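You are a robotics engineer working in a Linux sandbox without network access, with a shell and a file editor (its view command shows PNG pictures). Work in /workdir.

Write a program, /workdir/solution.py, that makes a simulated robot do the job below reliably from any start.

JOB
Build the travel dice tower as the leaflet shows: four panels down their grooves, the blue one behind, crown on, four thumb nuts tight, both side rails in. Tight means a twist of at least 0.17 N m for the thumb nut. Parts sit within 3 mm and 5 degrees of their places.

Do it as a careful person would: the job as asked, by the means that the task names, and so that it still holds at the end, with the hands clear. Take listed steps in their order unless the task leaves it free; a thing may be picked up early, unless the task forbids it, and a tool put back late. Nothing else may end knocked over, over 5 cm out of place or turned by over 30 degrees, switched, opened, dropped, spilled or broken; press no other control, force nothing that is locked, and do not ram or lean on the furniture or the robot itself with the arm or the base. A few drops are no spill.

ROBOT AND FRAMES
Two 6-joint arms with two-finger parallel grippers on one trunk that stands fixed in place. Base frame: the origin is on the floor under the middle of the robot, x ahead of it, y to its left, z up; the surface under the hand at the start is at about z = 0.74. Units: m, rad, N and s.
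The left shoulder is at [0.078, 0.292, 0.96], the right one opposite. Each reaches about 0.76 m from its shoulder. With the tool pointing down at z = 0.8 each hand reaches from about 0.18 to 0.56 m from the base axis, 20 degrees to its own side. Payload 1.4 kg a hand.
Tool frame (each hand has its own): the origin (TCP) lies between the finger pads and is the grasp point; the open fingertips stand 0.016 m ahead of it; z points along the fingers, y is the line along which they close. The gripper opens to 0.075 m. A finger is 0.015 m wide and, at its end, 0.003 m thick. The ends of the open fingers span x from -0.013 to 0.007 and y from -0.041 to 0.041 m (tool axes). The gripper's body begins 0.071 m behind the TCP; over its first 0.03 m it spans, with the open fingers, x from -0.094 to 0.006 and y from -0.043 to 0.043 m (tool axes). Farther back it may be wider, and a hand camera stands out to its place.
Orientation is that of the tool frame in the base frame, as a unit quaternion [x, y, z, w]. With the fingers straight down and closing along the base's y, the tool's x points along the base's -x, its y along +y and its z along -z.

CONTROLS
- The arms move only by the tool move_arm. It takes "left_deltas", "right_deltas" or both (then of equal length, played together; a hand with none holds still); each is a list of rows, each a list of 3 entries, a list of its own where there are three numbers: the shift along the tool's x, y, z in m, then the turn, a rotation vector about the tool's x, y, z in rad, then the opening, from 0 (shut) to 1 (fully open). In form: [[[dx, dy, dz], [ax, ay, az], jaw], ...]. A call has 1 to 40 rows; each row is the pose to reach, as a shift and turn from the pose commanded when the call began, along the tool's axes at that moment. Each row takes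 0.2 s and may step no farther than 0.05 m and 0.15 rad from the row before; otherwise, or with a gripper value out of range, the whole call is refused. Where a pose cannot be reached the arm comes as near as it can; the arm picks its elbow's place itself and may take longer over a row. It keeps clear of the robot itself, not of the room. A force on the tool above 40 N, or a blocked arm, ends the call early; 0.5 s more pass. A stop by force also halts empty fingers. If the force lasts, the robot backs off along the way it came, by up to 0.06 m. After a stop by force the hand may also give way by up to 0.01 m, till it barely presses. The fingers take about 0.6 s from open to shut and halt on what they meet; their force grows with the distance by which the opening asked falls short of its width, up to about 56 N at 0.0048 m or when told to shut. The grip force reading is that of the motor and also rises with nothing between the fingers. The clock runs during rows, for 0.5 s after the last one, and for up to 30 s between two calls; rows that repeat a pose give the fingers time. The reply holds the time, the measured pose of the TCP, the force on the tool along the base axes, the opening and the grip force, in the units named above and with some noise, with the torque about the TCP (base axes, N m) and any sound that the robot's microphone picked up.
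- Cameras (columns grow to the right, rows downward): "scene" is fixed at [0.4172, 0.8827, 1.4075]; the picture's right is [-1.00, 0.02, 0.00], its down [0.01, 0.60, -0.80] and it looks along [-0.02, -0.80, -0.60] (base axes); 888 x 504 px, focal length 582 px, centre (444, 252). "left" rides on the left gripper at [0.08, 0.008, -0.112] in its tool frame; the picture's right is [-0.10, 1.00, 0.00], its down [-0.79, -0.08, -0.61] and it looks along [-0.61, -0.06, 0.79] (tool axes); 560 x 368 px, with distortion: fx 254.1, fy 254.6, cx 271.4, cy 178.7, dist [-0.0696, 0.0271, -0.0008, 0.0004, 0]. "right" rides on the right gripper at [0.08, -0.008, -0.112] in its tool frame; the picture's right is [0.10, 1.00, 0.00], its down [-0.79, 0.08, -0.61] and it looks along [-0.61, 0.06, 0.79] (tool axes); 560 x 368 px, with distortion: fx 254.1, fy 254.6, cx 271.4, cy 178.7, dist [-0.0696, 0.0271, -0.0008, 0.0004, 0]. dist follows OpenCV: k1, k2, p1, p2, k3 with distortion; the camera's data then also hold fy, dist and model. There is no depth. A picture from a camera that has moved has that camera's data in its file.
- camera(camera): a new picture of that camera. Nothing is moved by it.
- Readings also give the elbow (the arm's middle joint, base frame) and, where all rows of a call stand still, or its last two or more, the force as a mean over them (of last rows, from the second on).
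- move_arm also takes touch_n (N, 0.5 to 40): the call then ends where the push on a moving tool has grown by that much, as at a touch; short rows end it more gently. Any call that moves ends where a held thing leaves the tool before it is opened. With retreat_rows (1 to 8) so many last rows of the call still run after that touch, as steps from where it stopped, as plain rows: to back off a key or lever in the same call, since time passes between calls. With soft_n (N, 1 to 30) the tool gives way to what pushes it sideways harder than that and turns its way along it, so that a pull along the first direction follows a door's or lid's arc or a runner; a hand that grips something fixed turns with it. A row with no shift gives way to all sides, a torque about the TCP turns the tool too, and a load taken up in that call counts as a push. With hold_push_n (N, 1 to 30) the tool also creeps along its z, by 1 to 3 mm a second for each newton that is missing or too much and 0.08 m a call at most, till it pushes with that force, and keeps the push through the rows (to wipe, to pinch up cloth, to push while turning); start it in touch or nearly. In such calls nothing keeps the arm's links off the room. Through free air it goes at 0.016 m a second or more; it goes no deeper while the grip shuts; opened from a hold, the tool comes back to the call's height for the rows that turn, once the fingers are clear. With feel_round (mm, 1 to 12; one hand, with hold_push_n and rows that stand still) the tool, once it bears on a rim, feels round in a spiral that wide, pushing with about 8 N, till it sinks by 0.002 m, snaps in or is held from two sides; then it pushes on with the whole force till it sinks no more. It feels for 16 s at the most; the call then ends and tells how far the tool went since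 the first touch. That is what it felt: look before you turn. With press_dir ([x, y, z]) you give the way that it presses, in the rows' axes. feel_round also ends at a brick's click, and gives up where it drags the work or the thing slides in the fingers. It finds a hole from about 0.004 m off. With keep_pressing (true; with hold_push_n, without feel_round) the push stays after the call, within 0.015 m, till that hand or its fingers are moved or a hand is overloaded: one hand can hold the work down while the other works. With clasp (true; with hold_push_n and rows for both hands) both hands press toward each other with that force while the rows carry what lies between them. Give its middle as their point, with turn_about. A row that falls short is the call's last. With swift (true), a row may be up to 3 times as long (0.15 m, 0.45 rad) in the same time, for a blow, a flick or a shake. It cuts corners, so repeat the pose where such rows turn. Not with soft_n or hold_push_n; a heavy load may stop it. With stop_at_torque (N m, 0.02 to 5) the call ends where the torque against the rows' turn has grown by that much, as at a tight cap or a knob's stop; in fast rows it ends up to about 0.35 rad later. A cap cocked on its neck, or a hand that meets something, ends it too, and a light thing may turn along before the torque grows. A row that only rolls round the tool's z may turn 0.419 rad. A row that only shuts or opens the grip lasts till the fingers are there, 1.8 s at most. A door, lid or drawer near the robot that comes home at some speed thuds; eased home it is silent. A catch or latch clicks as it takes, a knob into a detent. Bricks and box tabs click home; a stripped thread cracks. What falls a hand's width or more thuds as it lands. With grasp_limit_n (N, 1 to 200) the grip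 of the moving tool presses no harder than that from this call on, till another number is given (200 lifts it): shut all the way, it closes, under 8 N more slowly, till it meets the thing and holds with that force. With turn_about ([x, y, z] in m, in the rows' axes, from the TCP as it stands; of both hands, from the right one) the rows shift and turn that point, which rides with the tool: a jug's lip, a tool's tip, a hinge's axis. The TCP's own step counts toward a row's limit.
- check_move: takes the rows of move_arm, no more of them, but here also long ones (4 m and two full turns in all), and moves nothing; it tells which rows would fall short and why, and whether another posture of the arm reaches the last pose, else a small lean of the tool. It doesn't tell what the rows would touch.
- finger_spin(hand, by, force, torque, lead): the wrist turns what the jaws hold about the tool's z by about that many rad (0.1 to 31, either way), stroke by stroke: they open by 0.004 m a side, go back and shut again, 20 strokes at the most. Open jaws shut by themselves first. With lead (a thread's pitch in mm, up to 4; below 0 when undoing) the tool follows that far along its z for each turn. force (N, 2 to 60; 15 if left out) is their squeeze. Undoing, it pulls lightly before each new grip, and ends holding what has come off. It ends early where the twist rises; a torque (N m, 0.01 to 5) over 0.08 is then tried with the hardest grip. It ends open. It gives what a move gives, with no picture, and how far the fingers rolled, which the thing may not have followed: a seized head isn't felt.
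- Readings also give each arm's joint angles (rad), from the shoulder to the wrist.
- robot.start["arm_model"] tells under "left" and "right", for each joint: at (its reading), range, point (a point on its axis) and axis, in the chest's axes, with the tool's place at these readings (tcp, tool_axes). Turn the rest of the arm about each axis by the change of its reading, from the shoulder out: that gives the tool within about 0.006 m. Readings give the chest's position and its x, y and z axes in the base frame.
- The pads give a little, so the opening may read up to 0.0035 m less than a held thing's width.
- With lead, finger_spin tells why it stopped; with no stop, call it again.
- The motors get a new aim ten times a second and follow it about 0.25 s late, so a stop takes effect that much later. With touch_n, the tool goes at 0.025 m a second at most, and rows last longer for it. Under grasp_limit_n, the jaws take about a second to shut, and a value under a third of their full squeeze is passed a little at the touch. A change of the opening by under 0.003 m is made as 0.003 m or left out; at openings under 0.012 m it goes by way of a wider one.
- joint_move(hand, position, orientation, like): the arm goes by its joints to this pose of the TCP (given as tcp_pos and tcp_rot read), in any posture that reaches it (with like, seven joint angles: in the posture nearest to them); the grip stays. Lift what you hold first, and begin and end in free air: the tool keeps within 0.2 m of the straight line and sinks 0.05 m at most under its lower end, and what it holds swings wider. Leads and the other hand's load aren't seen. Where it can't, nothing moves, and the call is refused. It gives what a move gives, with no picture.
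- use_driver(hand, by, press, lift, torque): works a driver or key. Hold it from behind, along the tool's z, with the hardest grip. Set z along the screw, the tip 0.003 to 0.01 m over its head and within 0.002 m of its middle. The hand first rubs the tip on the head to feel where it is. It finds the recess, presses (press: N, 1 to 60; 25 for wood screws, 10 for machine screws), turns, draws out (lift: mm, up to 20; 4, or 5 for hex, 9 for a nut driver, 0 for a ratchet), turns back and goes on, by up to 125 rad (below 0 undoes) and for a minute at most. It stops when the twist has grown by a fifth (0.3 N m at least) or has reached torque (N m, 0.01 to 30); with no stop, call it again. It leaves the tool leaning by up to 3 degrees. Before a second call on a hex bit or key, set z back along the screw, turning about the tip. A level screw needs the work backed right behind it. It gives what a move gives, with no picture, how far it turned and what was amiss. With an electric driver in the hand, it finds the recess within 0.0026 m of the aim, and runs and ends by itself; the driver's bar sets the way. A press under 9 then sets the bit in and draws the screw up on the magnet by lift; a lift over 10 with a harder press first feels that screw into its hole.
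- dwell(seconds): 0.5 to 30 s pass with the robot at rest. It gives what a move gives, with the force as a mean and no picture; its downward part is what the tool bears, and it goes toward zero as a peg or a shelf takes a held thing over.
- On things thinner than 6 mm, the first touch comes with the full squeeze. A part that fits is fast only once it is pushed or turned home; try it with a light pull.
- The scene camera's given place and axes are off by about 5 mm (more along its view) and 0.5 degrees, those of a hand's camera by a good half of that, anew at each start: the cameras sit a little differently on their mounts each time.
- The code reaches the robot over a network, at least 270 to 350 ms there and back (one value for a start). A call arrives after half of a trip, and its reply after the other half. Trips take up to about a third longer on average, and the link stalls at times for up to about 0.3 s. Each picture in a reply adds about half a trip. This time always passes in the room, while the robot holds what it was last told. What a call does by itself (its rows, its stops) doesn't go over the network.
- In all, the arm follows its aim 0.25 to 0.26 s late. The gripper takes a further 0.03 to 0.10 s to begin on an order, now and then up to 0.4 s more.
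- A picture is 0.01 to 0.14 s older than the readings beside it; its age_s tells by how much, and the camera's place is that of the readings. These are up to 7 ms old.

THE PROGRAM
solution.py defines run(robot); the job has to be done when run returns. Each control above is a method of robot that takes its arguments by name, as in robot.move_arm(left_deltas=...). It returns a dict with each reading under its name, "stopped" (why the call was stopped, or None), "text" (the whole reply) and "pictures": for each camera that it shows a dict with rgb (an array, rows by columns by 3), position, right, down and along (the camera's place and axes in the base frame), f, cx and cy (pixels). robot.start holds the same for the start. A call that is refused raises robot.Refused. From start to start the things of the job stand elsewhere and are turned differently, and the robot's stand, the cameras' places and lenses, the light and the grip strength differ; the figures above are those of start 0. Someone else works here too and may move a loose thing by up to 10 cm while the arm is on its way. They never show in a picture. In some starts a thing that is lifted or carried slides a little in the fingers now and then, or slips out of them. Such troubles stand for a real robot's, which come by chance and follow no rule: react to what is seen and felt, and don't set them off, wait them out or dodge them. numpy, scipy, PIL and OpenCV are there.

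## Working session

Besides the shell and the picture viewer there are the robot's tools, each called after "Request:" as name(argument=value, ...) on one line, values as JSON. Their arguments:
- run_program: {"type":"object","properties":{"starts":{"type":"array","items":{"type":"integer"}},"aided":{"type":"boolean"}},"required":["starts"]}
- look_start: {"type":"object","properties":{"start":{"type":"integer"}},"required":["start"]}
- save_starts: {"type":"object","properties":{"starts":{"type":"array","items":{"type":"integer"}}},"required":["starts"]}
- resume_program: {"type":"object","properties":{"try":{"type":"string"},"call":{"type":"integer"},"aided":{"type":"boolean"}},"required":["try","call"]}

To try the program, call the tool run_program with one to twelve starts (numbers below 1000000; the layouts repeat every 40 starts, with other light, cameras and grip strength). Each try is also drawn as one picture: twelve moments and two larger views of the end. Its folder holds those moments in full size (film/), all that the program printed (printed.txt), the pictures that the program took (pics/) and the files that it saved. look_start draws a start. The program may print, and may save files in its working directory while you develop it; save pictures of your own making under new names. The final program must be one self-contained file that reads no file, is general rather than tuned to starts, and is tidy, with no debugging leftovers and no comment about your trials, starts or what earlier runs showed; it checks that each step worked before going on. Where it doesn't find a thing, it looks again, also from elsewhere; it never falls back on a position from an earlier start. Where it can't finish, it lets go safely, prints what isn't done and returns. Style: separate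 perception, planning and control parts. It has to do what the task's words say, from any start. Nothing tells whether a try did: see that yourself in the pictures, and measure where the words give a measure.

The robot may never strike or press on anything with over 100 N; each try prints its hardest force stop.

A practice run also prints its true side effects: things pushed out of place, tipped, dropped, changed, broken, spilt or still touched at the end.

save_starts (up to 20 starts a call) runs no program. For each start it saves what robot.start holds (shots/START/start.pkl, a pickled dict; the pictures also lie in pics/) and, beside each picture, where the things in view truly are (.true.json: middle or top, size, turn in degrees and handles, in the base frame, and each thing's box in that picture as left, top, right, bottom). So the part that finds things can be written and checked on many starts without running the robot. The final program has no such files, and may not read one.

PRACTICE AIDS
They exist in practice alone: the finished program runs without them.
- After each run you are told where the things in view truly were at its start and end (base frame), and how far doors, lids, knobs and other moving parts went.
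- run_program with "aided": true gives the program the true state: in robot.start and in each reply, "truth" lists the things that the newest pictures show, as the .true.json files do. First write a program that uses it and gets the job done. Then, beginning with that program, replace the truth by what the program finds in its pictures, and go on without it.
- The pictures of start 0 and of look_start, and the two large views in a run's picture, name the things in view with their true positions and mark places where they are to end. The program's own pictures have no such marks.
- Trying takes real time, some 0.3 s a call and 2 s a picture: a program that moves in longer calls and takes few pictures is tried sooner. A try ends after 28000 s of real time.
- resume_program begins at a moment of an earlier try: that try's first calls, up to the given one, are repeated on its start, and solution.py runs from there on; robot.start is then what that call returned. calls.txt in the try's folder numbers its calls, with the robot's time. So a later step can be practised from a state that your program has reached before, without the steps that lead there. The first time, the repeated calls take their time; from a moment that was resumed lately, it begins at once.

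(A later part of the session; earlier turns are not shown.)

```bash
cd /workdir && wc -l src/*.py && ls runs | tail -20
```

```text
   128 src/10_geometry.py
   112 src/20_arm.py
   266 src/30_shapes.py
   229 src/40_vision.py
   411 src/50_world.py
   557 src/60_planning.py
   141 src/70_control.py
   743 src/80_job.py
  2587 total
030_start10045
030_start12043
030_start13044
030_start14138
030_start4146
030_start5149
030_start8156
030_start9042
031_start53
031_start58
031_start61
031_start62
031_start63
031_start64
031_start67
031_start69
031_start72
031_start74
031_start76
031_start77
```

```bash
cd /workdir && cat src/80_job.py
```

```text
# ======================================================================
# The job
# ======================================================================

JOLT = sd6(0.8, 0, 0, 0.4)
NUDGED = (sd6(3, 0.1, 0.05, 1.5),)
SHOVED = NUDGED + (sd6(12, 0.1, 0.05, 6),)
SLID = (sd_in_pads(3, 3), sd_in_pads(8, 9))
LIGHT_GRIP = 18
TWIST_AIMS = (0.34, 0.32, 0.3, 0.28)  # N m as read, friction included; less if the fingers keep slipping


class Builder:
    """The steps of the job and the skills that they share."""

    def __init__(self, robot):
        self.world = World(robot.start)
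        self.arms = Arms(robot, self.world)
        self.start_pictures = robot.start['pictures']

    # -- looking

    def look(self, hand, *names, wider=NUDGED):
        """Takes a picture and corrects the poses of these things; tells for each whether it was seen."""
        world = self.world
        view, seen = world.view(hand, self.arms.picture(hand)), []
        for name in names:
            by_crown = name == 'frame' and world.things['crown'].parent == 'frame' and world.recognise(view, 'crown', wider)
            if world.root(name):
                leeway = SLID[:1 + (name not in NUTS)] if name in PANELS or world.root(name) == hand else ()
            else:
                leeway = () if by_crown or name != 'frame' and world.base(name) == 'frame' else wider
            seen.append(world.recognise(view, name, leeway) or by_crown or False)
        return seen

    def face(self, hand, groups, distances, unlike=(), **wishes):
        """Takes a hand to where its camera sees these groups of points."""
        for attempt in range(2):
            for q in choose_view(self.world, hand, groups, distances, unlike, **wishes):
                if np.array_equal(q, self.world.q[hand]) or self.arms.travel(hand, q, jaw=OPENING):
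                    return self.world.camera(hand)[0][:3, 3]
            if attempt or self.holding(OTHER[hand]):
                raise Trouble(f'the {hand} hand finds no place to look from')
            self.arms.park(OTHER[hand])

    def holding(self, hand):
        return next((name for name in self.world.known() if self.world.things[name].parent == hand), None)

    def eye_at(self, point):
        """The free hand that is nearer to a point."""
        return max(SIDE, key=lambda hand: (not self.holding(hand), SIDE[hand] * point[1]))

    def eye_for(self, name):
        world = self.world
        return self.eye_at((world.pose(name) if name in world.known() else world.things[name].last_seen)[:3, 3])

    def inspect(self, hand, name, also=(), before=(), unlike=(), wider=NUDGED, tries=3):
        """Looks at a thing from one place after another, until it is seen."""
        eyes, size = list(unlike), self.world.things[name].shape.radius
        for _ in range(tries):
            eyes.append(self.face(hand, [marks_of(self.world, name)], (0.17 + 0.6 * size, 0.22 + size), eyes))
            if self.look(hand, *before, name, *also, wider=wider)[len(before)]:
                return True
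        return False

    def confirm(self, name, holder):
        """Whether a thing is seen where it is supposed to be, from each of two sides."""
        hand = self.eye_for(name)
        return (self.inspect(hand, name, before=[holder], wider=(), tries=2) and
                self.inspect(hand, name, before=[holder], unlike=[self.world.camera(hand)[0][:3, 3]], wider=(), tries=2))

    def find(self, hand, name, centre, reach):
        """Searches the table round a point for the frame, the stand or the tray."""
        world, eyes, thing = self.world, [], self.world.things[name]
        near_yaw, shape = None if thing.last_seen is None else yaw_of(thing.last_seen), None
        if name == 'stand':
            shape = stand_shape([panel for panel in world.on('stand') if panel != 'clear'])
        elif name == 'frame':
            shape = frame_shape(b for part in world.on('frame') if part != 'clear'
                                for b in world.things[part].shape.placed(world.things[part].T))
        for attempt in range(7):
            spot = np.array(centre) + world.rng.uniform(-0.08, 0.08, 2) * (attempt > 0)
            eyes.append(self.face(hand, [disc(spot, 0.15, TABLE + 0.03)], (0.33, 0.45), eyes[-2:]))
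            view = world.view(hand, self.arms.picture(hand))
            for seen in world.scan(view, name, centre, reach, shape, near_yaw=near_yaw if attempt < 4 else None)[:1]:
                if seen.merit() > 0.52:
                    world.adopt(hand, name, seen)
                    if self.inspect(hand, name, unlike=eyes[-1:], wider=SHOVED, tries=2):
                        return
                    world.forget(name, remember=False)
        raise Trouble(f'the {name} was not found')

    # -- the first look round

    def learn_cameras(self):
        for hand in SIDE:
            picture = self.start_pictures[hand]
            for attempt in range(4):
                if self.world.learn_mount(hand, picture):
                    break
                self.arms.slide(hand, shift(0, 0.03 * SIDE[hand], 0) @ self.world.pose(hand) @ turn('z', 0.2))
                picture = self.arms.picture(hand)
            self.world.view(hand, picture)

    def survey(self):
        world = self.world
        if 'tray' not in world.known():
            self.find('right', 'tray', (0.44, -0.28), 0.2)
        if 'stand' not in world.known():
            self.find('left', 'stand', (0.41, 0.3), 0.2)
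        self.arms.park('right')
        middle = (world.pose('stand')[:2, 3] + world.pose('tray')[:2, 3]) / 2
        if 'frame' not in world.known():
            self.find('left', 'frame', middle, 0.2)
        world.charted = True
        self.arms.park('left')
        if not self.inspect('right', 'frame', also=['tray', 'stand'], wider=SHOVED):
            world.forget('frame')
            raise Trouble('the frame is not where it was seen')
        self.find_fittings()
        self.arms.park('right')
        front = min(apply(world.pose(name), world.things[name].shape.corners)[:, 0].min() for name in ('stand', 'tray'))
        strip = lattice(front - span(0, 0.13, 5), middle[1] + span(-0.1, 0.1, 5), [TABLE + MM])
        eyes = []
        while len(eyes) < 3 and (not eyes or world.table_edge > max(front - 0.07, 0.22)):
            eyes.append(self.face('left', [strip], (0.26, 0.34), eyes))
            self.look('left', 'frame', 'stand', 'tray')
            world.find_table_edge(world.latest['left'], front, middle[1])

    def find_fittings(self):
        """Searches the tray, and round where they were last, for the missing crown, nuts and rails."""
        world, eyes = self.world, []
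        leads = {kind: [] for kind in (('crown',), NUTS, RAILS)}
        spots, unseen = places_to_search(world)
        near = np.linalg.norm(spots[:, None] - spots, axis=2) < 0.11
        for _ in range(18):
            if set(FITTINGS) <= set(world.known()):
                return
            unseen[world.solid(FITTINGS).distance(spots - (0, 0, 6 * MM)) < 0] = 0
            best = (near @ unseen + 0.01 * world.rng.random(len(spots))).argmax()
            hand, wanted = self.eye_at(spots[best]), near[best] & (unseen >= np.median(unseen[near[best]]))
            eyes.append(self.face(hand, [spots[wanted]], (0.22, 0.32), eyes[-2:]))
            self.look(hand, 'tray', 'frame')
            for kind, poses in leads.items():
                world.spot_fittings(world.latest[hand], kind, spots[best], 0.16, poses)
            unseen[world.in_sight(hand, spots) & (np.linalg.norm(spots - spots[best], axis=1) < 0.16)] *= 0.45
            unseen[wanted] *= 0.8
        raise Trouble('not found: ' + ', '.join(name for name in FITTINGS if name not in world.known()))

    # -- taking and letting go

    def stand_off(self, hand, T, room=None):
        """Joint readings a little back from a tool pose; with `room`, where that has space for them."""
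        poses = np.array([shift(0, 0, up) @ T @ shift(0, 0, -back) for up, back in
                          [(0.012, 0.045), (0.005, 0.04), (0.03, 0.02), (0.042, 0.0), (0.0, 0.03)]])
        q, slack = self.world.joints_for(hand, within_reach(hand, poses, self.world.joints_for))
        return q[np.minimum(np.minimum(slack, room.gaps(q) if room else 1), SPARE_REACH / 2).argmax()]

    def reach_for(self, hand, name, grip):
        """Looks at a thing from just above and goes down round it with open fingers."""
        world, arms, kind = self.world, self.arms, kind_of(name)
        planned, holder = world.pose(name), world.things[name].parent
        arms.go(hand, self.stand_off(hand, planned @ grip, Room(world, hand, opening=OPENING, partner=False)), jaw=OPENING)
        seen = self.look(hand, *([holder] if holder else ['tray'] * (name in FITTINGS)), name)
        if not (seen[-1] or holder and seen[0]) or apart(planned, world.pose(name))[0] > 0.012:
            raise Trouble(f'the {name} is not where it was')
        T = world.pose(name) @ grip
        arms.slide(hand, T @ shift(0, 0, -0.03), jaw=WIDTH[kind] + MARGIN[kind])
        arms.sync(hand)
        arms.slide(hand, T @ shift(0, 0, -0.01), step=7 * MM)
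        arms.settle(hand, T, within=1.2 * MM)

    def feels(self, hand, name):
        """Whether the fingers stand as far apart as this thing is wide."""
        return -3.5 * MM < self.world.opening[hand] - WIDTH[kind_of(name)] < 2.5 * MM

    def take(self, hand, name, grip):
        world = self.world
        self.reach_for(hand, name, grip)
        self.arms.grip(hand, 0)
        print('gripped', name, world.opening[hand], untwist(inv(grip) @ world.relative(hand, name)))
        if not self.feels(hand, name):
            self.let_go(hand)
            raise Trouble(f'the fingers missed the {name}')
        world.things[name].taken_from = world.things[name].parent, world.things[name].T
        world.put(name, hand, self.between_pads(world.relative(name, hand), grip), sd_in_pads(1.5, 1.2))

    def lift(self, hand, name):
        self.arms.slide(hand, shift(0, 0, 0.035) @ self.arms.target(hand), step=6 * MM)
        self.arms.sync(hand)
        self.look(hand, name)

    @staticmethod
    def between_pads(held, grip):
        """A thing's pose in the tool, squared up and centred as the pads make it."""
        off = untwist(held @ grip)
        return twist(off * [1, 0, 1, 0, 1, 0]) @ inv(grip)

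    def let_go(self, hand):
        """Opens the fingers a little and draws the hand back."""
        world, arms = self.world, self.arms
        arms.grip(hand, min(world.opening[hand] + RELEASE, OPENING))
        arms.slide(hand, world.chain(hand, self.stand_off(hand, arms.target(hand)))[6])

    # -- the frame

    def place_frame(self):
        """Carries the empty frame to where both hands reach it."""
        world = self.world
        goal = choose_frame_place(world)
        for _ in range(8):
            distance, angle = apart(world.pose('frame'), goal)
            if distance < 7 * MM and angle < 0.06:
                return
            way = frame_way(world, goal)
            hand, grip, count = choose_frame_grip(world, way)
            if hand is None:
                raise Trouble('the frame is out of reach')
            self.arms.park(OTHER[hand])
            self.take(hand, 'frame', grip)
            self.carry_frame(hand, way[:count])
            if not self.inspect(hand, 'frame', also=['stand', 'tray'], wider=SHOVED):
                raise Trouble('the frame is not where it was put')
        raise Trouble('the frame does not get to its place')

    def carry_frame(self, hand, way):
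        world, arms = self.world, self.arms
        grip, unloaded = inv(world.things['frame'].T), arms.lag[hand]
        raised = shift(0, 0, 9 * MM) @ arms.target(hand)
        for _ in range(4):
            arms.slide(hand, raised, step=4 * MM)
            arms.sync(hand)
            print('lift', untwist(inv(raised) @ world.pose(hand)), untwist(arms.lag[hand]), arms.reply[hand + '_force'])
        arms.follow(hand, shift(0, 0, 9 * MM) @ way @ grip)
        print('carried', untwist(inv(way[-1]) @ world.pose('frame')))
        arms.sync(hand)
        arms.slide(hand, shift(0, 0, 5 * MM) @ way[-1] @ grip, step=3 * MM)
        arms.lag[hand] = unloaded
        arms.slide(hand, way[-1] @ grip, step=3 * MM)
        print('down', untwist(inv(way[-1]) @ world.pose('frame')))
        self.leave_frame(hand)
        self.let_go(hand)

    def leave_frame(self, hand):
        """Lowers the frame onto the table, unless it stands there already."""
        world, T = self.world, self.world.pose('frame')
        standing = flat(T[0, 3], T[1, 3], TABLE, yaw_of(T))
        if T[2, 3] > TABLE + 3 * MM and self.feels(hand, 'frame'):
            self.arms.slide(hand, standing @ inv(world.things['frame'].T), step=3 * MM)
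        world.put('frame', None, standing, sd6(3, 0.2, 0.05, 1.5))

    # -- parts on their way to the frame

    def fetch(self, hand, name, seat):
        """Takes and lifts a part, unless the hand has it already, and tells its way into its seat."""
        world, frame = self.world, self.world.pose('frame')[None]
        if self.holding(hand) != name:
            plan = rate_plans(world, hand, name, seat, frame)[1][0]
            if plan is None:
                raise Trouble(f'the {name} is out of reach')
            self.take(hand, name, plan[0])
            self.lift(hand, name)
        return rate_plans(world, hand, name, seat, frame, inv(world.relative(name, hand)))[1][0][1]

    def tool_for(self, hand, name, T):
        """The tool's pose that gives a held part this pose in the frame."""
        return self.world.pose('frame') @ T @ inv(self.world.relative(name, hand))

    def watch(self, hand, way):
        """Measures a held part against the frame with both cameras; tells how much doubt (m) is left."""
        world, name = self.world, way.name
        seen = np.array([self.look(eye, 'frame', name) for eye in (hand, OTHER[hand])], bool)
        doubt = max(world.doubt(name, 'frame', (s * way.half * MM, 0, 0)) for s in (-1, 1))
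        print('watch', way.values(world.relative(name, 'frame')), 'doubt %.2f' % (1000 * doubt))
        return doubt if seen.any(0).all() else math.inf

    def take_aim(self, hand, way):
        """Measures a held part once more, right over its seat."""
        if all(self.watch(hand, way) > 2 * MM for _ in range(2)):
            raise Trouble(f'the {way.name} is not seen well enough over its seat')

    def has_entered(self, hand, way):
        """Whether a part that has gone down is in its seat, and not beside that of a frame that has given way."""
        seen = [self.look(OTHER[hand], 'frame')[0], self.look(hand, 'frame', way.name)[0]]
        off = apply(inv(way.seat) @ self.world.relative(way.name, 'frame'), np.outer((-1, 1), (way.half * MM, 0, 0)))
        print('entered', seen, off / MM)
        return any(seen) and np.abs(off[:, 1]).max() < 6 * MM and (way.name not in RAILS or off[:, 2].max() < 4 * MM)
< truncated lines 290-449 >
...)
            if at[2] < -4.5:
                return self.lower_home(hand, way, 0)
        return False

    def insert_rail(self, hand, way):
        """One end of the rail goes into the slot and, clear of its floor, along to its end; then the other sinks in."""
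        self.arms.slide(hand, self.tool_for(hand, way.name, way.pose(46, 0, 7, 0.08)), step=5 * MM)
        self.arms.sync(hand)
        self.take_aim(hand, way)
        self.poise(hand, way, (46, 0, 3, 0.08))
        for swing in (1.5, 3, 4.5):
            self.steer(hand, way, *[(46, swing * math.sin(k * math.pi / 3), 2 - 0.65 * k, 0.08) for k in range(1, 13)])
            self.steer(hand, way, *[(reach, 0, -3.5, 0.08) for reach in span(47, 53 + swing / 2, 7)])
            at = self.steer(hand, way, *[(54 - k / 4, 0, -4 - 0.45 * k, max(0.08 - 0.009 * k, -0.01), 0.012 * swing * math.sin(k * math.pi / 3))
                                         for k in range(1, 13)], (48, 0, -10), (48, 0, -10))
            if max(at[2], at[2] + 96 * at[3]) < -4:
                return True
            self.steer(hand, way, (48, 0, -4, 0.04), (46, 0, -1, 0.08))
        return False

    def set_down(self, hand, way):
        self.poise(hand, way, (0, 0, 3 - way.depth))
        return self.steer(hand, way, *[(0, 0, h - way.depth) for h in (1, -1, -3, -3)])[2] < 2 - way.depth

    def insert_nut(self, hand, way):
        """The nut is set on the stud's point, turned and pulled lightly, at spot after spot till it holds."""
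        self.poise(hand, way, (0, 0, 5))
        for radius, count in [(0, 1), (0, 1), (1.8, 5), (3.4, 9)]:
            self.take_aim(hand, way)
            for angle in np.arange(count) * 4 * math.pi / count:
                x, y = radius * math.cos(angle), radius * math.sin(angle)
                self.poise(hand, way, (x, y, 3.5), 0.8 * MM)
                self.steer(hand, way, *[(x, y, height) for height in (2.5, 1.5, 0.5, -0.5, -1.5, -3)],
                           *[(x + 1.5 * math.cos(t), y + 1.5 * math.sin(t), -4) for t in range(7)])
                pressed = self.steer(hand, way, *[(x, y, -5, 0, yaw) for yaw in span(0, FIRST_TURN, 10)])[2]
                pulled = self.steer(hand, way, *[(x, y, height, 0, FIRST_TURN) for height in (0, 6, 6, 6)])[2]
                if pulled < min(pressed + 5, 1.6):
                    self.steer(hand, way, *[(x, y, -3, 0, FIRST_TURN)] * 2)
                    return True
                self.steer(hand, way, *[(x, y, 14, 0, yaw) for yaw in np.r_[FIRST_TURN, span(FIRST_TURN, 0, 10)]])
        return False

    def screw_down(self, name):
        """Turns a nut down its thread, stroke by stroke with a light grip, and then tight."""
        world, arms = self.world, self.arms
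        if world.things[name].parent != 'frame':
            self.fit_part(name)
        hand, G = choose_stroke(world, name)
        if hand is None:
            raise Trouble(f'the {name} is out of reach')
        arms.park(OTHER[hand])
        self.reach_for(hand, name, G[0])
        arms.lag[hand], wide, height, down = np.eye(4), WIDTH['nut'] + MARGIN['nut'], NUT_TRAVEL, False
        aims = itertools.chain(TWIST_AIMS, itertools.repeat(TWIST_AIMS[-1]))
        for _ in range(int(12 + 10 * NUT_TRAVEL / (STROKE_STEP * len(G)))):
            nut = world.pose(name)
            here = np.argmin([apart(world.pose(hand), T)[1] for T in nut @ G])
            back = nut @ G[np.r_[here:0:-3, 0, 0, 0]]
            arms.follow(hand, back, [wide] * (len(back) - 1) + [0], swift=True, grasp_limit_n=HARDEST_GRIP if down else LIGHT_GRIP)
            if not self.feels(hand, name):
                raise Trouble(f'the fingers missed the {name}')
            if down:
                resists = self.tighten(hand, nut, G[0], next(aims))
            else:
                arms.follow(hand, nut @ G[np.r_[2:len(G):2, -1]], swift=True, stop_at_torque=0.1)
                resists = bool(arms.reply['stopped'])
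            arms.grip(hand, wide)
            world.loosen(name, sd6(0, 0.6, 0, 0))
            world.loosen('frame', JOLT / 3)
            if not any(self.look(hand, 'frame', name)):
                raise Trouble('the frame is not where it was')
            before, height = height, self.over_seat(name)
            print('stroke', height, down, resists)
            if down and resists and height < 1.5:
                return self.let_go(hand)
            down = not down and (resists and height < 1.5 or max(before, height) < 0.2)
        raise Trouble(f'the {name} does not get tight')

    def tighten(self, hand, nut, grip, aim):
        """Turns by small steps till the twist is there, and presses the tower down so that it doesn't turn along."""
        arms, pressed, twists = self.arms, shift(0, 0, -12 * MM) @ nut, [0.0]
        arms.follow(hand, through([nut @ grip, pressed @ grip], 4 * MM, 1))
        for angle in np.arange(0.05, 0.85, 0.05):
            arms.follow(hand, [pressed @ turn('z', -angle) @ grip] * 2)
            twists.append(arms.reply[hand + '_ft_torque'][2])
            if np.mean(twists[-2:]) > aim:
                break
        arms.follow(hand, through([pressed @ turn('z', -angle) @ grip, nut @ turn('z', 0.05 - angle) @ grip], 4 * MM, 1))
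        print('twists', twists)
        return np.mean(twists[-2:]) > aim

    # -- when something has gone wrong

    def free_hand(self, hand):
        """Notes a part that has left the fingers; lets go of what isn't carried, and lifts the hand."""
        world, name = self.world, self.holding(hand)
        if name == 'frame':
            self.leave_frame(hand)
        elif name and self.feels(hand, name):
            return
        elif name:
            world.forget(name)
        if world.opening[hand] < OPENING - 5 * MM:
            self.let_go(hand)
        self.arms.rise(hand)

    def relocate(self, name):
        """Looks at the frame, the stand or the tray, and searches for it if it has gone; tells how far it moved."""
        world, hand = self.world, self.eye_for(name)
        if name in world.known():
            before = world.pose(name)
            if self.inspect(hand, name, wider=SHOVED, tries=2):
                return apart(before, world.pose(name))[0]
            world.forget(name)
        self.find(hand, name, world.things[name].last_seen[:2, 3], 0.14)
        return apart(world.things[name].last_seen, world.pose(name))[0]

    def seek(self, name):
        """Looks for a part that has gone: in its seat if it was there, where it was taken from, then round about."""
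        world, thing = self.world, self.world.things[name]
        world.forget(name)
        places = [thing.taken_from] if thing.taken_from else []
        if places and np.linalg.norm((inv(world.pose('frame') @ SEAT[name]) @ thing.last_seen)[:2, 3]) < 0.025:
            places.insert(0, ('frame', SEAT[name] @ shift(0, 0, 3 * MM)))
        for holder, T in places:
            world.put(name, holder, T, sd6(1, 3, 0.5, 1))
            if self.confirm(name, holder or 'tray') and (holder != 'frame' or self.over_seat(name) > -2.5):
                return
            world.forget(name, remember=False)
        if name in PANELS:
            return self.find_fallen(name)
        try:
            self.find_fittings()
        except Trouble:
            if name in NUTS:
                raise
            self.find_fallen(name)

    def find_fallen(self, name):
        """Searches round where it was last for a panel, a rail or the crown that may lie or lean in any way."""
        world, eyes = self.world, []
        for attempt in range(8):
            spot = world.things[name].last_seen[:2, 3] + world.rng.uniform(-0.15, 0.15, 2) * min(attempt / 2, 1)
            hand = self.eye_at(spot)
            eyes.append(self.face(hand, [disc(spot, 0.14, TABLE + 0.03)], (0.3, 0.42), eyes[-2:]))
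            self.look(hand, *BASES)
            if world.spot_fallen(world.latest[hand], name, spot) and self.confirm(name, 'frame'):
                return
            world.forget(name, remember=False)
        raise Trouble(f'the {name} was not found')

    def set_aside(self, hand, name, T):
        """Sets a held part down in the open, with the tool at the pose T."""
        world, arms = self.world, self.arms
        arms.go(hand, world.joints_for(hand, shift(0, 0, 0.03) @ T)[0])
        arms.settle(hand, T, within=1.5 * MM)
        world.things[name].taken_from = None, world.pose(name)
        world.put(name, None, world.pose(name), sd6(3, 3, 2, 1))
        self.let_go(hand)

    def take_up_fallen(self, name):
        """Takes up a fallen panel by its rim; while the grip won't do for the tower, it is set down more handily."""
        world = self.world
        for _ in range(4):
            hand, grip, slant, T = choose_rescue(world, name)
            if hand is None:
                break
            self.take(hand, name, grip @ slant)
            grip = head_first(world, name, grip)
            world.put(name, hand, inv(grip), sd_in_pads(3, 3))
            self.lift(hand, name)
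            if T is None:
                return
            self.set_aside(hand, name, T @ inv(grip) @ inv(world.relative(name, hand)))
            if not self.confirm(name, 'stand'):
                raise Trouble(f'the {name} is not where it was put')
        raise Trouble(f'the fallen {name} cannot be taken up')

    def study_nut(self, name):
        """Looks closely at a loose nut from several sides, and notes which way up it lies."""
        world, hand, eyes, views = self.world, self.eye_for(name), [], []
        middle, weight, rival = apply(world.pose(name), world.things[name].shape.middle), 0, 0
        while len(views) < 3 or len(views) < 6 and rival > 0.82 * weight:
            eyes.append(self.face(hand, [marks_of(world, name)], (0.14, 0.2), eyes[-3:], steep=0.1))
            self.look(hand, 'tray', 'frame')
            views.append(world.rests_seen(world.latest[hand], name, middle))
            T, weight, rival = weigh_rests(views)
        print('postures', T is not None and posture_of(T), weight, rival, len(views))
        if weight < 3 * len(views):
            world.forget(name)
            raise Trouble(f'the {name} is not where it was')
        world.put(name, None, T, sd6(3, 0.3, 0.1, 10))
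        world.recognise(world.latest[hand], name)

    def stand_up(self, name):
        """Rights a fallen nut: the hand takes it leaning one way and sets it down leaning the other."""
        world, tumbles = self.world, 0
        while posture_of(world.pose(name)):
            hand, grip, T = choose_tumble(world, name)
            tumbles += 1
            if hand is None or tumbles > 5:
                raise Trouble(f'the fallen {name} cannot be stood up')
            self.take(hand, name, grip)
            self.lift(hand, name)
            self.set_aside(hand, name, T)
            self.study_nut(name)

    def put_back(self, hand):
        """Sets a held part down where it was taken from."""
        world, arms, name = self.world, self.arms, self.holding(hand)
        holder, T = world.things[name].taken_from
        clear = 22 * MM if holder == 'stand' else 3 * MM

        def tool(up, across=0.0):
            return shift(0, 0, up) @ world.pose(holder) @ T @ shift(0, across) @ inv(world.relative(name, hand))
        arms.go(hand, world.joints_for(hand, tool(0.035))[0])
        self.look(hand, holder or 'tray', name)
        arms.settle(hand, tool(clear))
        arms.follow(hand, [tool(up, 0.1 * up * math.sin(k)) for k, up in enumerate(np.arange(clear, -3 * MM, -MM))])
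        world.put(name, holder, T, sd6(1.5, 0.5, 0.5, 1))
        self.let_go(hand)

    def survey_again(self, subject):
        """Finds the frame anew, and the stand or the tray that a step takes its part from."""
        world, thing = self.world, self.world.things.get(subject)
        self.relocate('frame')
        for name in ('stand', 'tray'):
            needed = subject == 'frame' or thing and thing.parent not in ('frame', *SIDE) and (subject in PANELS) == (name == 'stand')
            if (needed or name not in world.known()) and self.relocate(name) > 5 * MM and name == 'tray':
                for fitting in set(FITTINGS) & set(world.on(None)):
                    world.forget(fitting)

    def recover(self, subject, afresh):
        """Frees the hands and finds again what a step needs; with `afresh`, a held part is put back first."""
        world = self.world
        for hand in SIDE:
            self.free_hand(hand)
        if world.table_edge is None:
            return
        try:
            world.charted = False
            self.survey_again(subject)
            world.charted = subject not in PANELS
            if subject in SEAT and world.root(subject) not in SIDE:
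                if subject not in world.known() or not self.inspect(self.eye_for(subject), subject, tries=2):
                    self.seek(subject)
        finally:
            world.charted = True
        if afresh and world.root(subject) in SIDE:
            self.put_back(world.root(subject))
        self.find_fittings()
        if subject in NUTS and world.things[subject].parent in (None, 'crown'):
            self.study_nut(subject)

    # -- the leaflet

    def steps(self):
        """Each step's title, the thing that it handles, and its action."""
        def each(verb, action, names):
            return [(f'{verb} the {name}', name, functools.partial(action, name)) for name in names]
        return [('learn the cameras', None, self.learn_cameras), ('find the kit', None, self.survey),
                ('set the frame', 'frame', self.place_frame), *each('fit', self.fit_part, PANELS + ('crown',) + NUTS),
                *each('tighten', self.screw_down, NUTS), *each('fit', self.fit_part, RAILS)]

    def clear_hands(self):
        """Puts back what the hands still hold and takes them away from the work."""
        for hand in SIDE:
            self.free_hand(hand)
            if self.holding(hand):
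                self.put_back(hand)
        for hand in SIDE:
            self.arms.park(hand)

    def insist(self, title, subject, action):
        """Tries a step several times, each time a little differently; tells whether it worked."""
        for attempt in range(7):
            self.world.whim = 0.005 * attempt
            try:
                if attempt:
                    self.recover(subject, afresh=attempt in (3, 5))
                action()
                return True
            except (Trouble, np.linalg.LinAlgError) as trouble:
                print(f'{title}: {trouble}', loud=True)
        return False


def run(robot):
    builder = Builder(robot)
    left_over = list(itertools.dropwhile(lambda step: builder.insist(*step), builder.steps()))
    titles = [title for title, _, _ in left_over]
    if not builder.insist('clear the hands', None, builder.clear_hands):
        titles.append('clear the hands')
    print('Not done: ' + ', '.join(titles) if titles else 'The dice tower is built.', loud=True)
```

```bash
cd /workdir && sed -n 285,452p src/80_job.py
```

```text
        """Whether a part that has gone down is in its seat, and not beside that of a frame that has given way."""
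        seen = [self.look(OTHER[hand], 'frame')[0], self.look(hand, 'frame', way.name)[0]]
        off = apply(inv(way.seat) @ self.world.relative(way.name, 'frame'), np.outer((-1, 1), (way.half * MM, 0, 0)))
        print('entered', seen, off / MM)
        return any(seen) and np.abs(off[:, 1]).max() < 6 * MM and (way.name not in RAILS or off[:, 2].max() < 4 * MM)

    def present(self, hand, way):
        """Brings a held part near its seat, and the other hand to where it sees both."""
        world, name, eyes = self.world, way.name, []
        q = world.joints_for(hand, np.array([self.tool_for(hand, name, T) for T in way.passes()]))[0]
        self.arms.go(hand, q[1])
        mouth = apply(world.pose('frame') @ way.seat, (0, 0, way.depth * MM))
        for bearable in (1.05, 1.2, 1.6):
            groups = [marks_of(world, 'frame', mouth), marks_of(world, name, mouth)]
            near, steep = ((0.11, 0.19), 0.0) if name in NUTS else ((0.17, 0.25), 0.3)
            eyes.append(self.face(OTHER[hand], groups, near, eyes, partner=q, steep=steep))
            if self.watch(hand, way) < bearable * MM:
                return self.arms.sync(hand)
        raise Trouble(f'the {name} cannot be seen well enough over the frame')

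    def steer(self, hand, way, *rows):
        """Takes a held part through rows of Entry values; tells where it has got to."""
        self.arms.follow(hand, [self.tool_for(hand, way.name, way.pose(*row)) for row in rows])
        at = way.values(self.world.relative(way.name, 'frame'))
        print('steer', np.array(rows[-1]), '->', at, self.arms.reply[hand + '_force'])
        return at

    def poise(self, hand, way, values, within=1.2 * MM):
        self.arms.settle(hand, self.tool_for(hand, way.name, way.pose(*values)), way.half * MM * 2, within, 5 * MM)

    def deliver(self, hand, name, seat, insert, holder='frame'):
        """Puts a part in a seat by the given skill, which tells whether it went in."""
        world, way, done = self.world, self.fetch(hand, name, seat), False
        self.present(hand, way)
        try:
            down = insert(hand, way)
            world.loosen('frame', JOLT)
            done = down and (name in NUTS or self.has_entered(hand, way))
        finally:
            if not done and self.feels(hand, name):
                self.withdraw(hand, way)
        if not done:
            raise Trouble(f'the {name} did not go in')
        T = way.seat @ shift(0, 0, NUT_TRAVEL * MM * (insert == self.insert_nut))
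        drop = max((world.relative(name, 'frame') - T)[2, 3] / MM, 0)
        world.put(name, holder, world.relative('frame', holder) @ T, sd6(0.5, 1.2 + 0.5 * drop, 0.3, 0.3))
        if name in RAILS:
            world.loosen(name, np.array([2 * MM, 0, 1.5 * MM, 0, 0.04, 0]))
        self.let_go(hand)

    def fit_part(self, name):
        """Takes a part to its seat with the hand that reaches best; a nut may change hands on the crown."""
        world, seat = self.world, SEAT[name]
        if world.things[name].parent != 'frame' or name in RAILS and self.stands_high(name):
            if name in PANELS and world.things[name].parent is None:
                self.take_up_fallen(name)
            hand = world.root(name)
            if not hand:
                if name in NUTS:
                    self.stand_up(name)
                hand, rating = choose_hand(world, name, seat)
                if name in NUTS and rating < 0.02 and world.pose(name)[2, 3] < TABLE + 0.1:
                    self.deliver(choose_hand(world, name, NUT_REST)[0], name, NUT_REST, self.set_down, 'crown')
                    hand = choose_hand(world, name, seat)[0]
            self.deliver(hand, name, seat, getattr(self, 'insert_' + kind_of(name)))
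        self.check_seated(name)

    def withdraw(self, hand, way):
        height = way.values(self.world.relative(way.name, 'frame'))[2]
        self.arms.slide(hand, shift(0, 0, (12 - min(height, 0)) * MM) @ self.world.pose(hand), step=5 * MM)
        self.arms.sync(hand)

    def stands_high(self, name):
        """Looks at a part that has been let go, and tells whether it has stuck on its way down."""
        world, eyes = self.world, []
        seen = any([self.look(eye, 'frame', name, wider=())[1] for eye in SIDE])
        for bearable in (1, 1.3) if name in RAILS else (2,):
            if not seen or max(world.doubt(name, 'frame', end) for end in ends_of(name)) > bearable * MM:
                seen |= self.inspect(self.eye_for(name), name, before=['frame'], unlike=eyes, wider=())
                eyes.append(world.camera(self.eye_for(name))[0][:3, 3])
        if not seen or self.over_seat(name) < -2.5:
            world.forget(name)
            raise Trouble(f'the {name} is not seen in its place')
        print('seated', untwist(inv(SEAT[name]) @ world.relative(name, 'frame')), self.over_seat(name), max(world.doubt(name, 'frame', end) for end in ends_of(name)))
        return self.over_seat(name) > {'panel': 4, 'crown': 2, 'rail': 3.2, 'nut': math.inf}[kind_of(name)]

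    def over_seat(self, name):
        """How far (mm) a part is above its seat, at its higher end."""
        return (apply(self.world.relative(name, 'frame'), ends_of(name))[:, 2].max() - SEAT[name][2, 3]) / MM

    def check_seated(self, name):
        """Sees that a part is in its seat; a panel or the crown is pressed home if it stands high."""
        high = self.stands_high(name)
        if high and name not in RAILS:
            self.press_home(name)
            high = self.stands_high(name)
        if high:
            raise Trouble(f'the {name} does not go home')
        if name in PANELS:
            self.note_home(name, self.world.things[name].T, 0.4)

    def note_home(self, name, T, doubt):
        """Takes a part that had the pose T in the frame to have sunk into its seat."""
        self.world.put(name, 'frame', shift(0, 0, (SEAT[name] - T)[2, 3]) @ T, sd6(0.5, doubt, 0.3, 0.3))

    def press_home(self, name):
        """Takes hold of a part that has stuck and works it down."""
        world = self.world
        hand = choose_hand(world, name, SEAT[name])[0]
        plan = rate_plans(world, hand, name, SEAT[name], world.pose('frame')[None])[1][0]
        if plan is None:
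            raise Trouble(f'the {name} is out of reach')
        self.take(hand, name, plan[0])
        T = world.things[name].taken_from[1]
        self.arms.follow(hand, [self.tool_for(hand, name, shift(0, 0, (SEAT[name][2, 3] - T[2, 3] - 8 * MM) * k / 16) @ T
                                              @ turn('y', 0.02 * math.sin(k * math.pi / 2))) for k in range(1, 17)])
        self.note_home(name, T, 1.2)
        self.let_go(hand)

    def lower_home(self, hand, way, reach):
        """Lets a part that has entered down into its seat, as far as the fingers have room."""
        short = shortfall(self.world, way, inv(self.world.relative(way.name, hand)))
        goal, height = (short or -5) - way.depth, way.values(self.world.relative(way.name, 'frame'))[2]
        while height > short + 3 - way.depth:
            low = max(goal, height - 55)
            before, height = height, self.steer(hand, way, *[(reach, 0, h) for h in np.arange(low, height, 5)[::-1]])[2]
            if height > before - 2:
                return height < short + (25 if way.name in PANELS else 5) - way.depth
        return True

    # -- the skills for each kind of part

    def insert_panel(self, hand, way):
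        """One corner of the foot is swept along a post till it slips into the groove; then the other sinks in."""
        self.arms.slide(hand, self.tool_for(hand, way.name, way.pose(*OVER_GROOVE)), step=5 * MM)
        self.arms.sync(hand)
        self.take_aim(hand, way)
        self.poise(hand, way, (31, -2, -4, 0.1, 0.16))
        at = self.steer(hand, way, *np.linspace((31, -2, -4, 0.1, 0.16), (38.5, -2, -4, 0.1, 0.16), 5))
        inside, last = min(at[0] + 2.4, 38.5), (38.5, -2, -4, 0.1, 0.16)
        for sweep in (5, -6, 8, -9):
            far, pressed = (41, sweep, -4, 0.1, 0.16), (43.5, 0, -4, 0.1, 0.08)
            at, last = self.steer(hand, way, *np.linspace(last, far, 9), *np.linspace(far, pressed, 7)), pressed
            if at[0] > inside:
                break
        self.steer(hand, way, *np.linspace(pressed, (43.5, 0, -4, 0.1, 0), 4),
                   *[(43.5 - k / 5, 0, -4 - k / 3, 0.1 - k / 150, 0.025 * math.sin(k * math.pi / 3)) for k in range(1, 13)],
                   *np.linspace((41, 0, -8, 0.02, 0), (40, 0, -16, 0, 0), 4))
        for swing in (0.04, 0.07, None):
            at = way.values(self.world.relative(way.name, 'frame'))
            if at[2] + 79 * at[3] < -8:
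                return self.lower_home(hand, way, PANEL_HALF)
            if swing:
                self.steer(hand, way, *[(42, 0, -12 - k / 4, 0, swing * math.sin(k * math.pi / 4)) for k in range(1, 17)])
        return False

    def insert_crown(self, hand, way):
        """The crown circles a little as it sinks onto the studs' points."""
        self.poise(hand, way, (0, 0, 4))
        self.take_aim(hand, way)
        self.poise(hand, way, (0, 0, 3), 0.8 * MM)
        for radius in (1.5, 3, 4.5):
            t = np.arange(1, 19)
            wide = radius * np.minimum(1, np.minimum(t, 18 - t) / 4)
            at = self.steer(hand, way, *np.column_stack([wide * np.cos(t), wide * np.sin(t), 2 - 0.55 * t, 0 * t, 0.008 * wide * np.sin(0.6 * t)]))
            if at[2] < -4.5:
                return self.lower_home(hand, way, 0)
        return False
```

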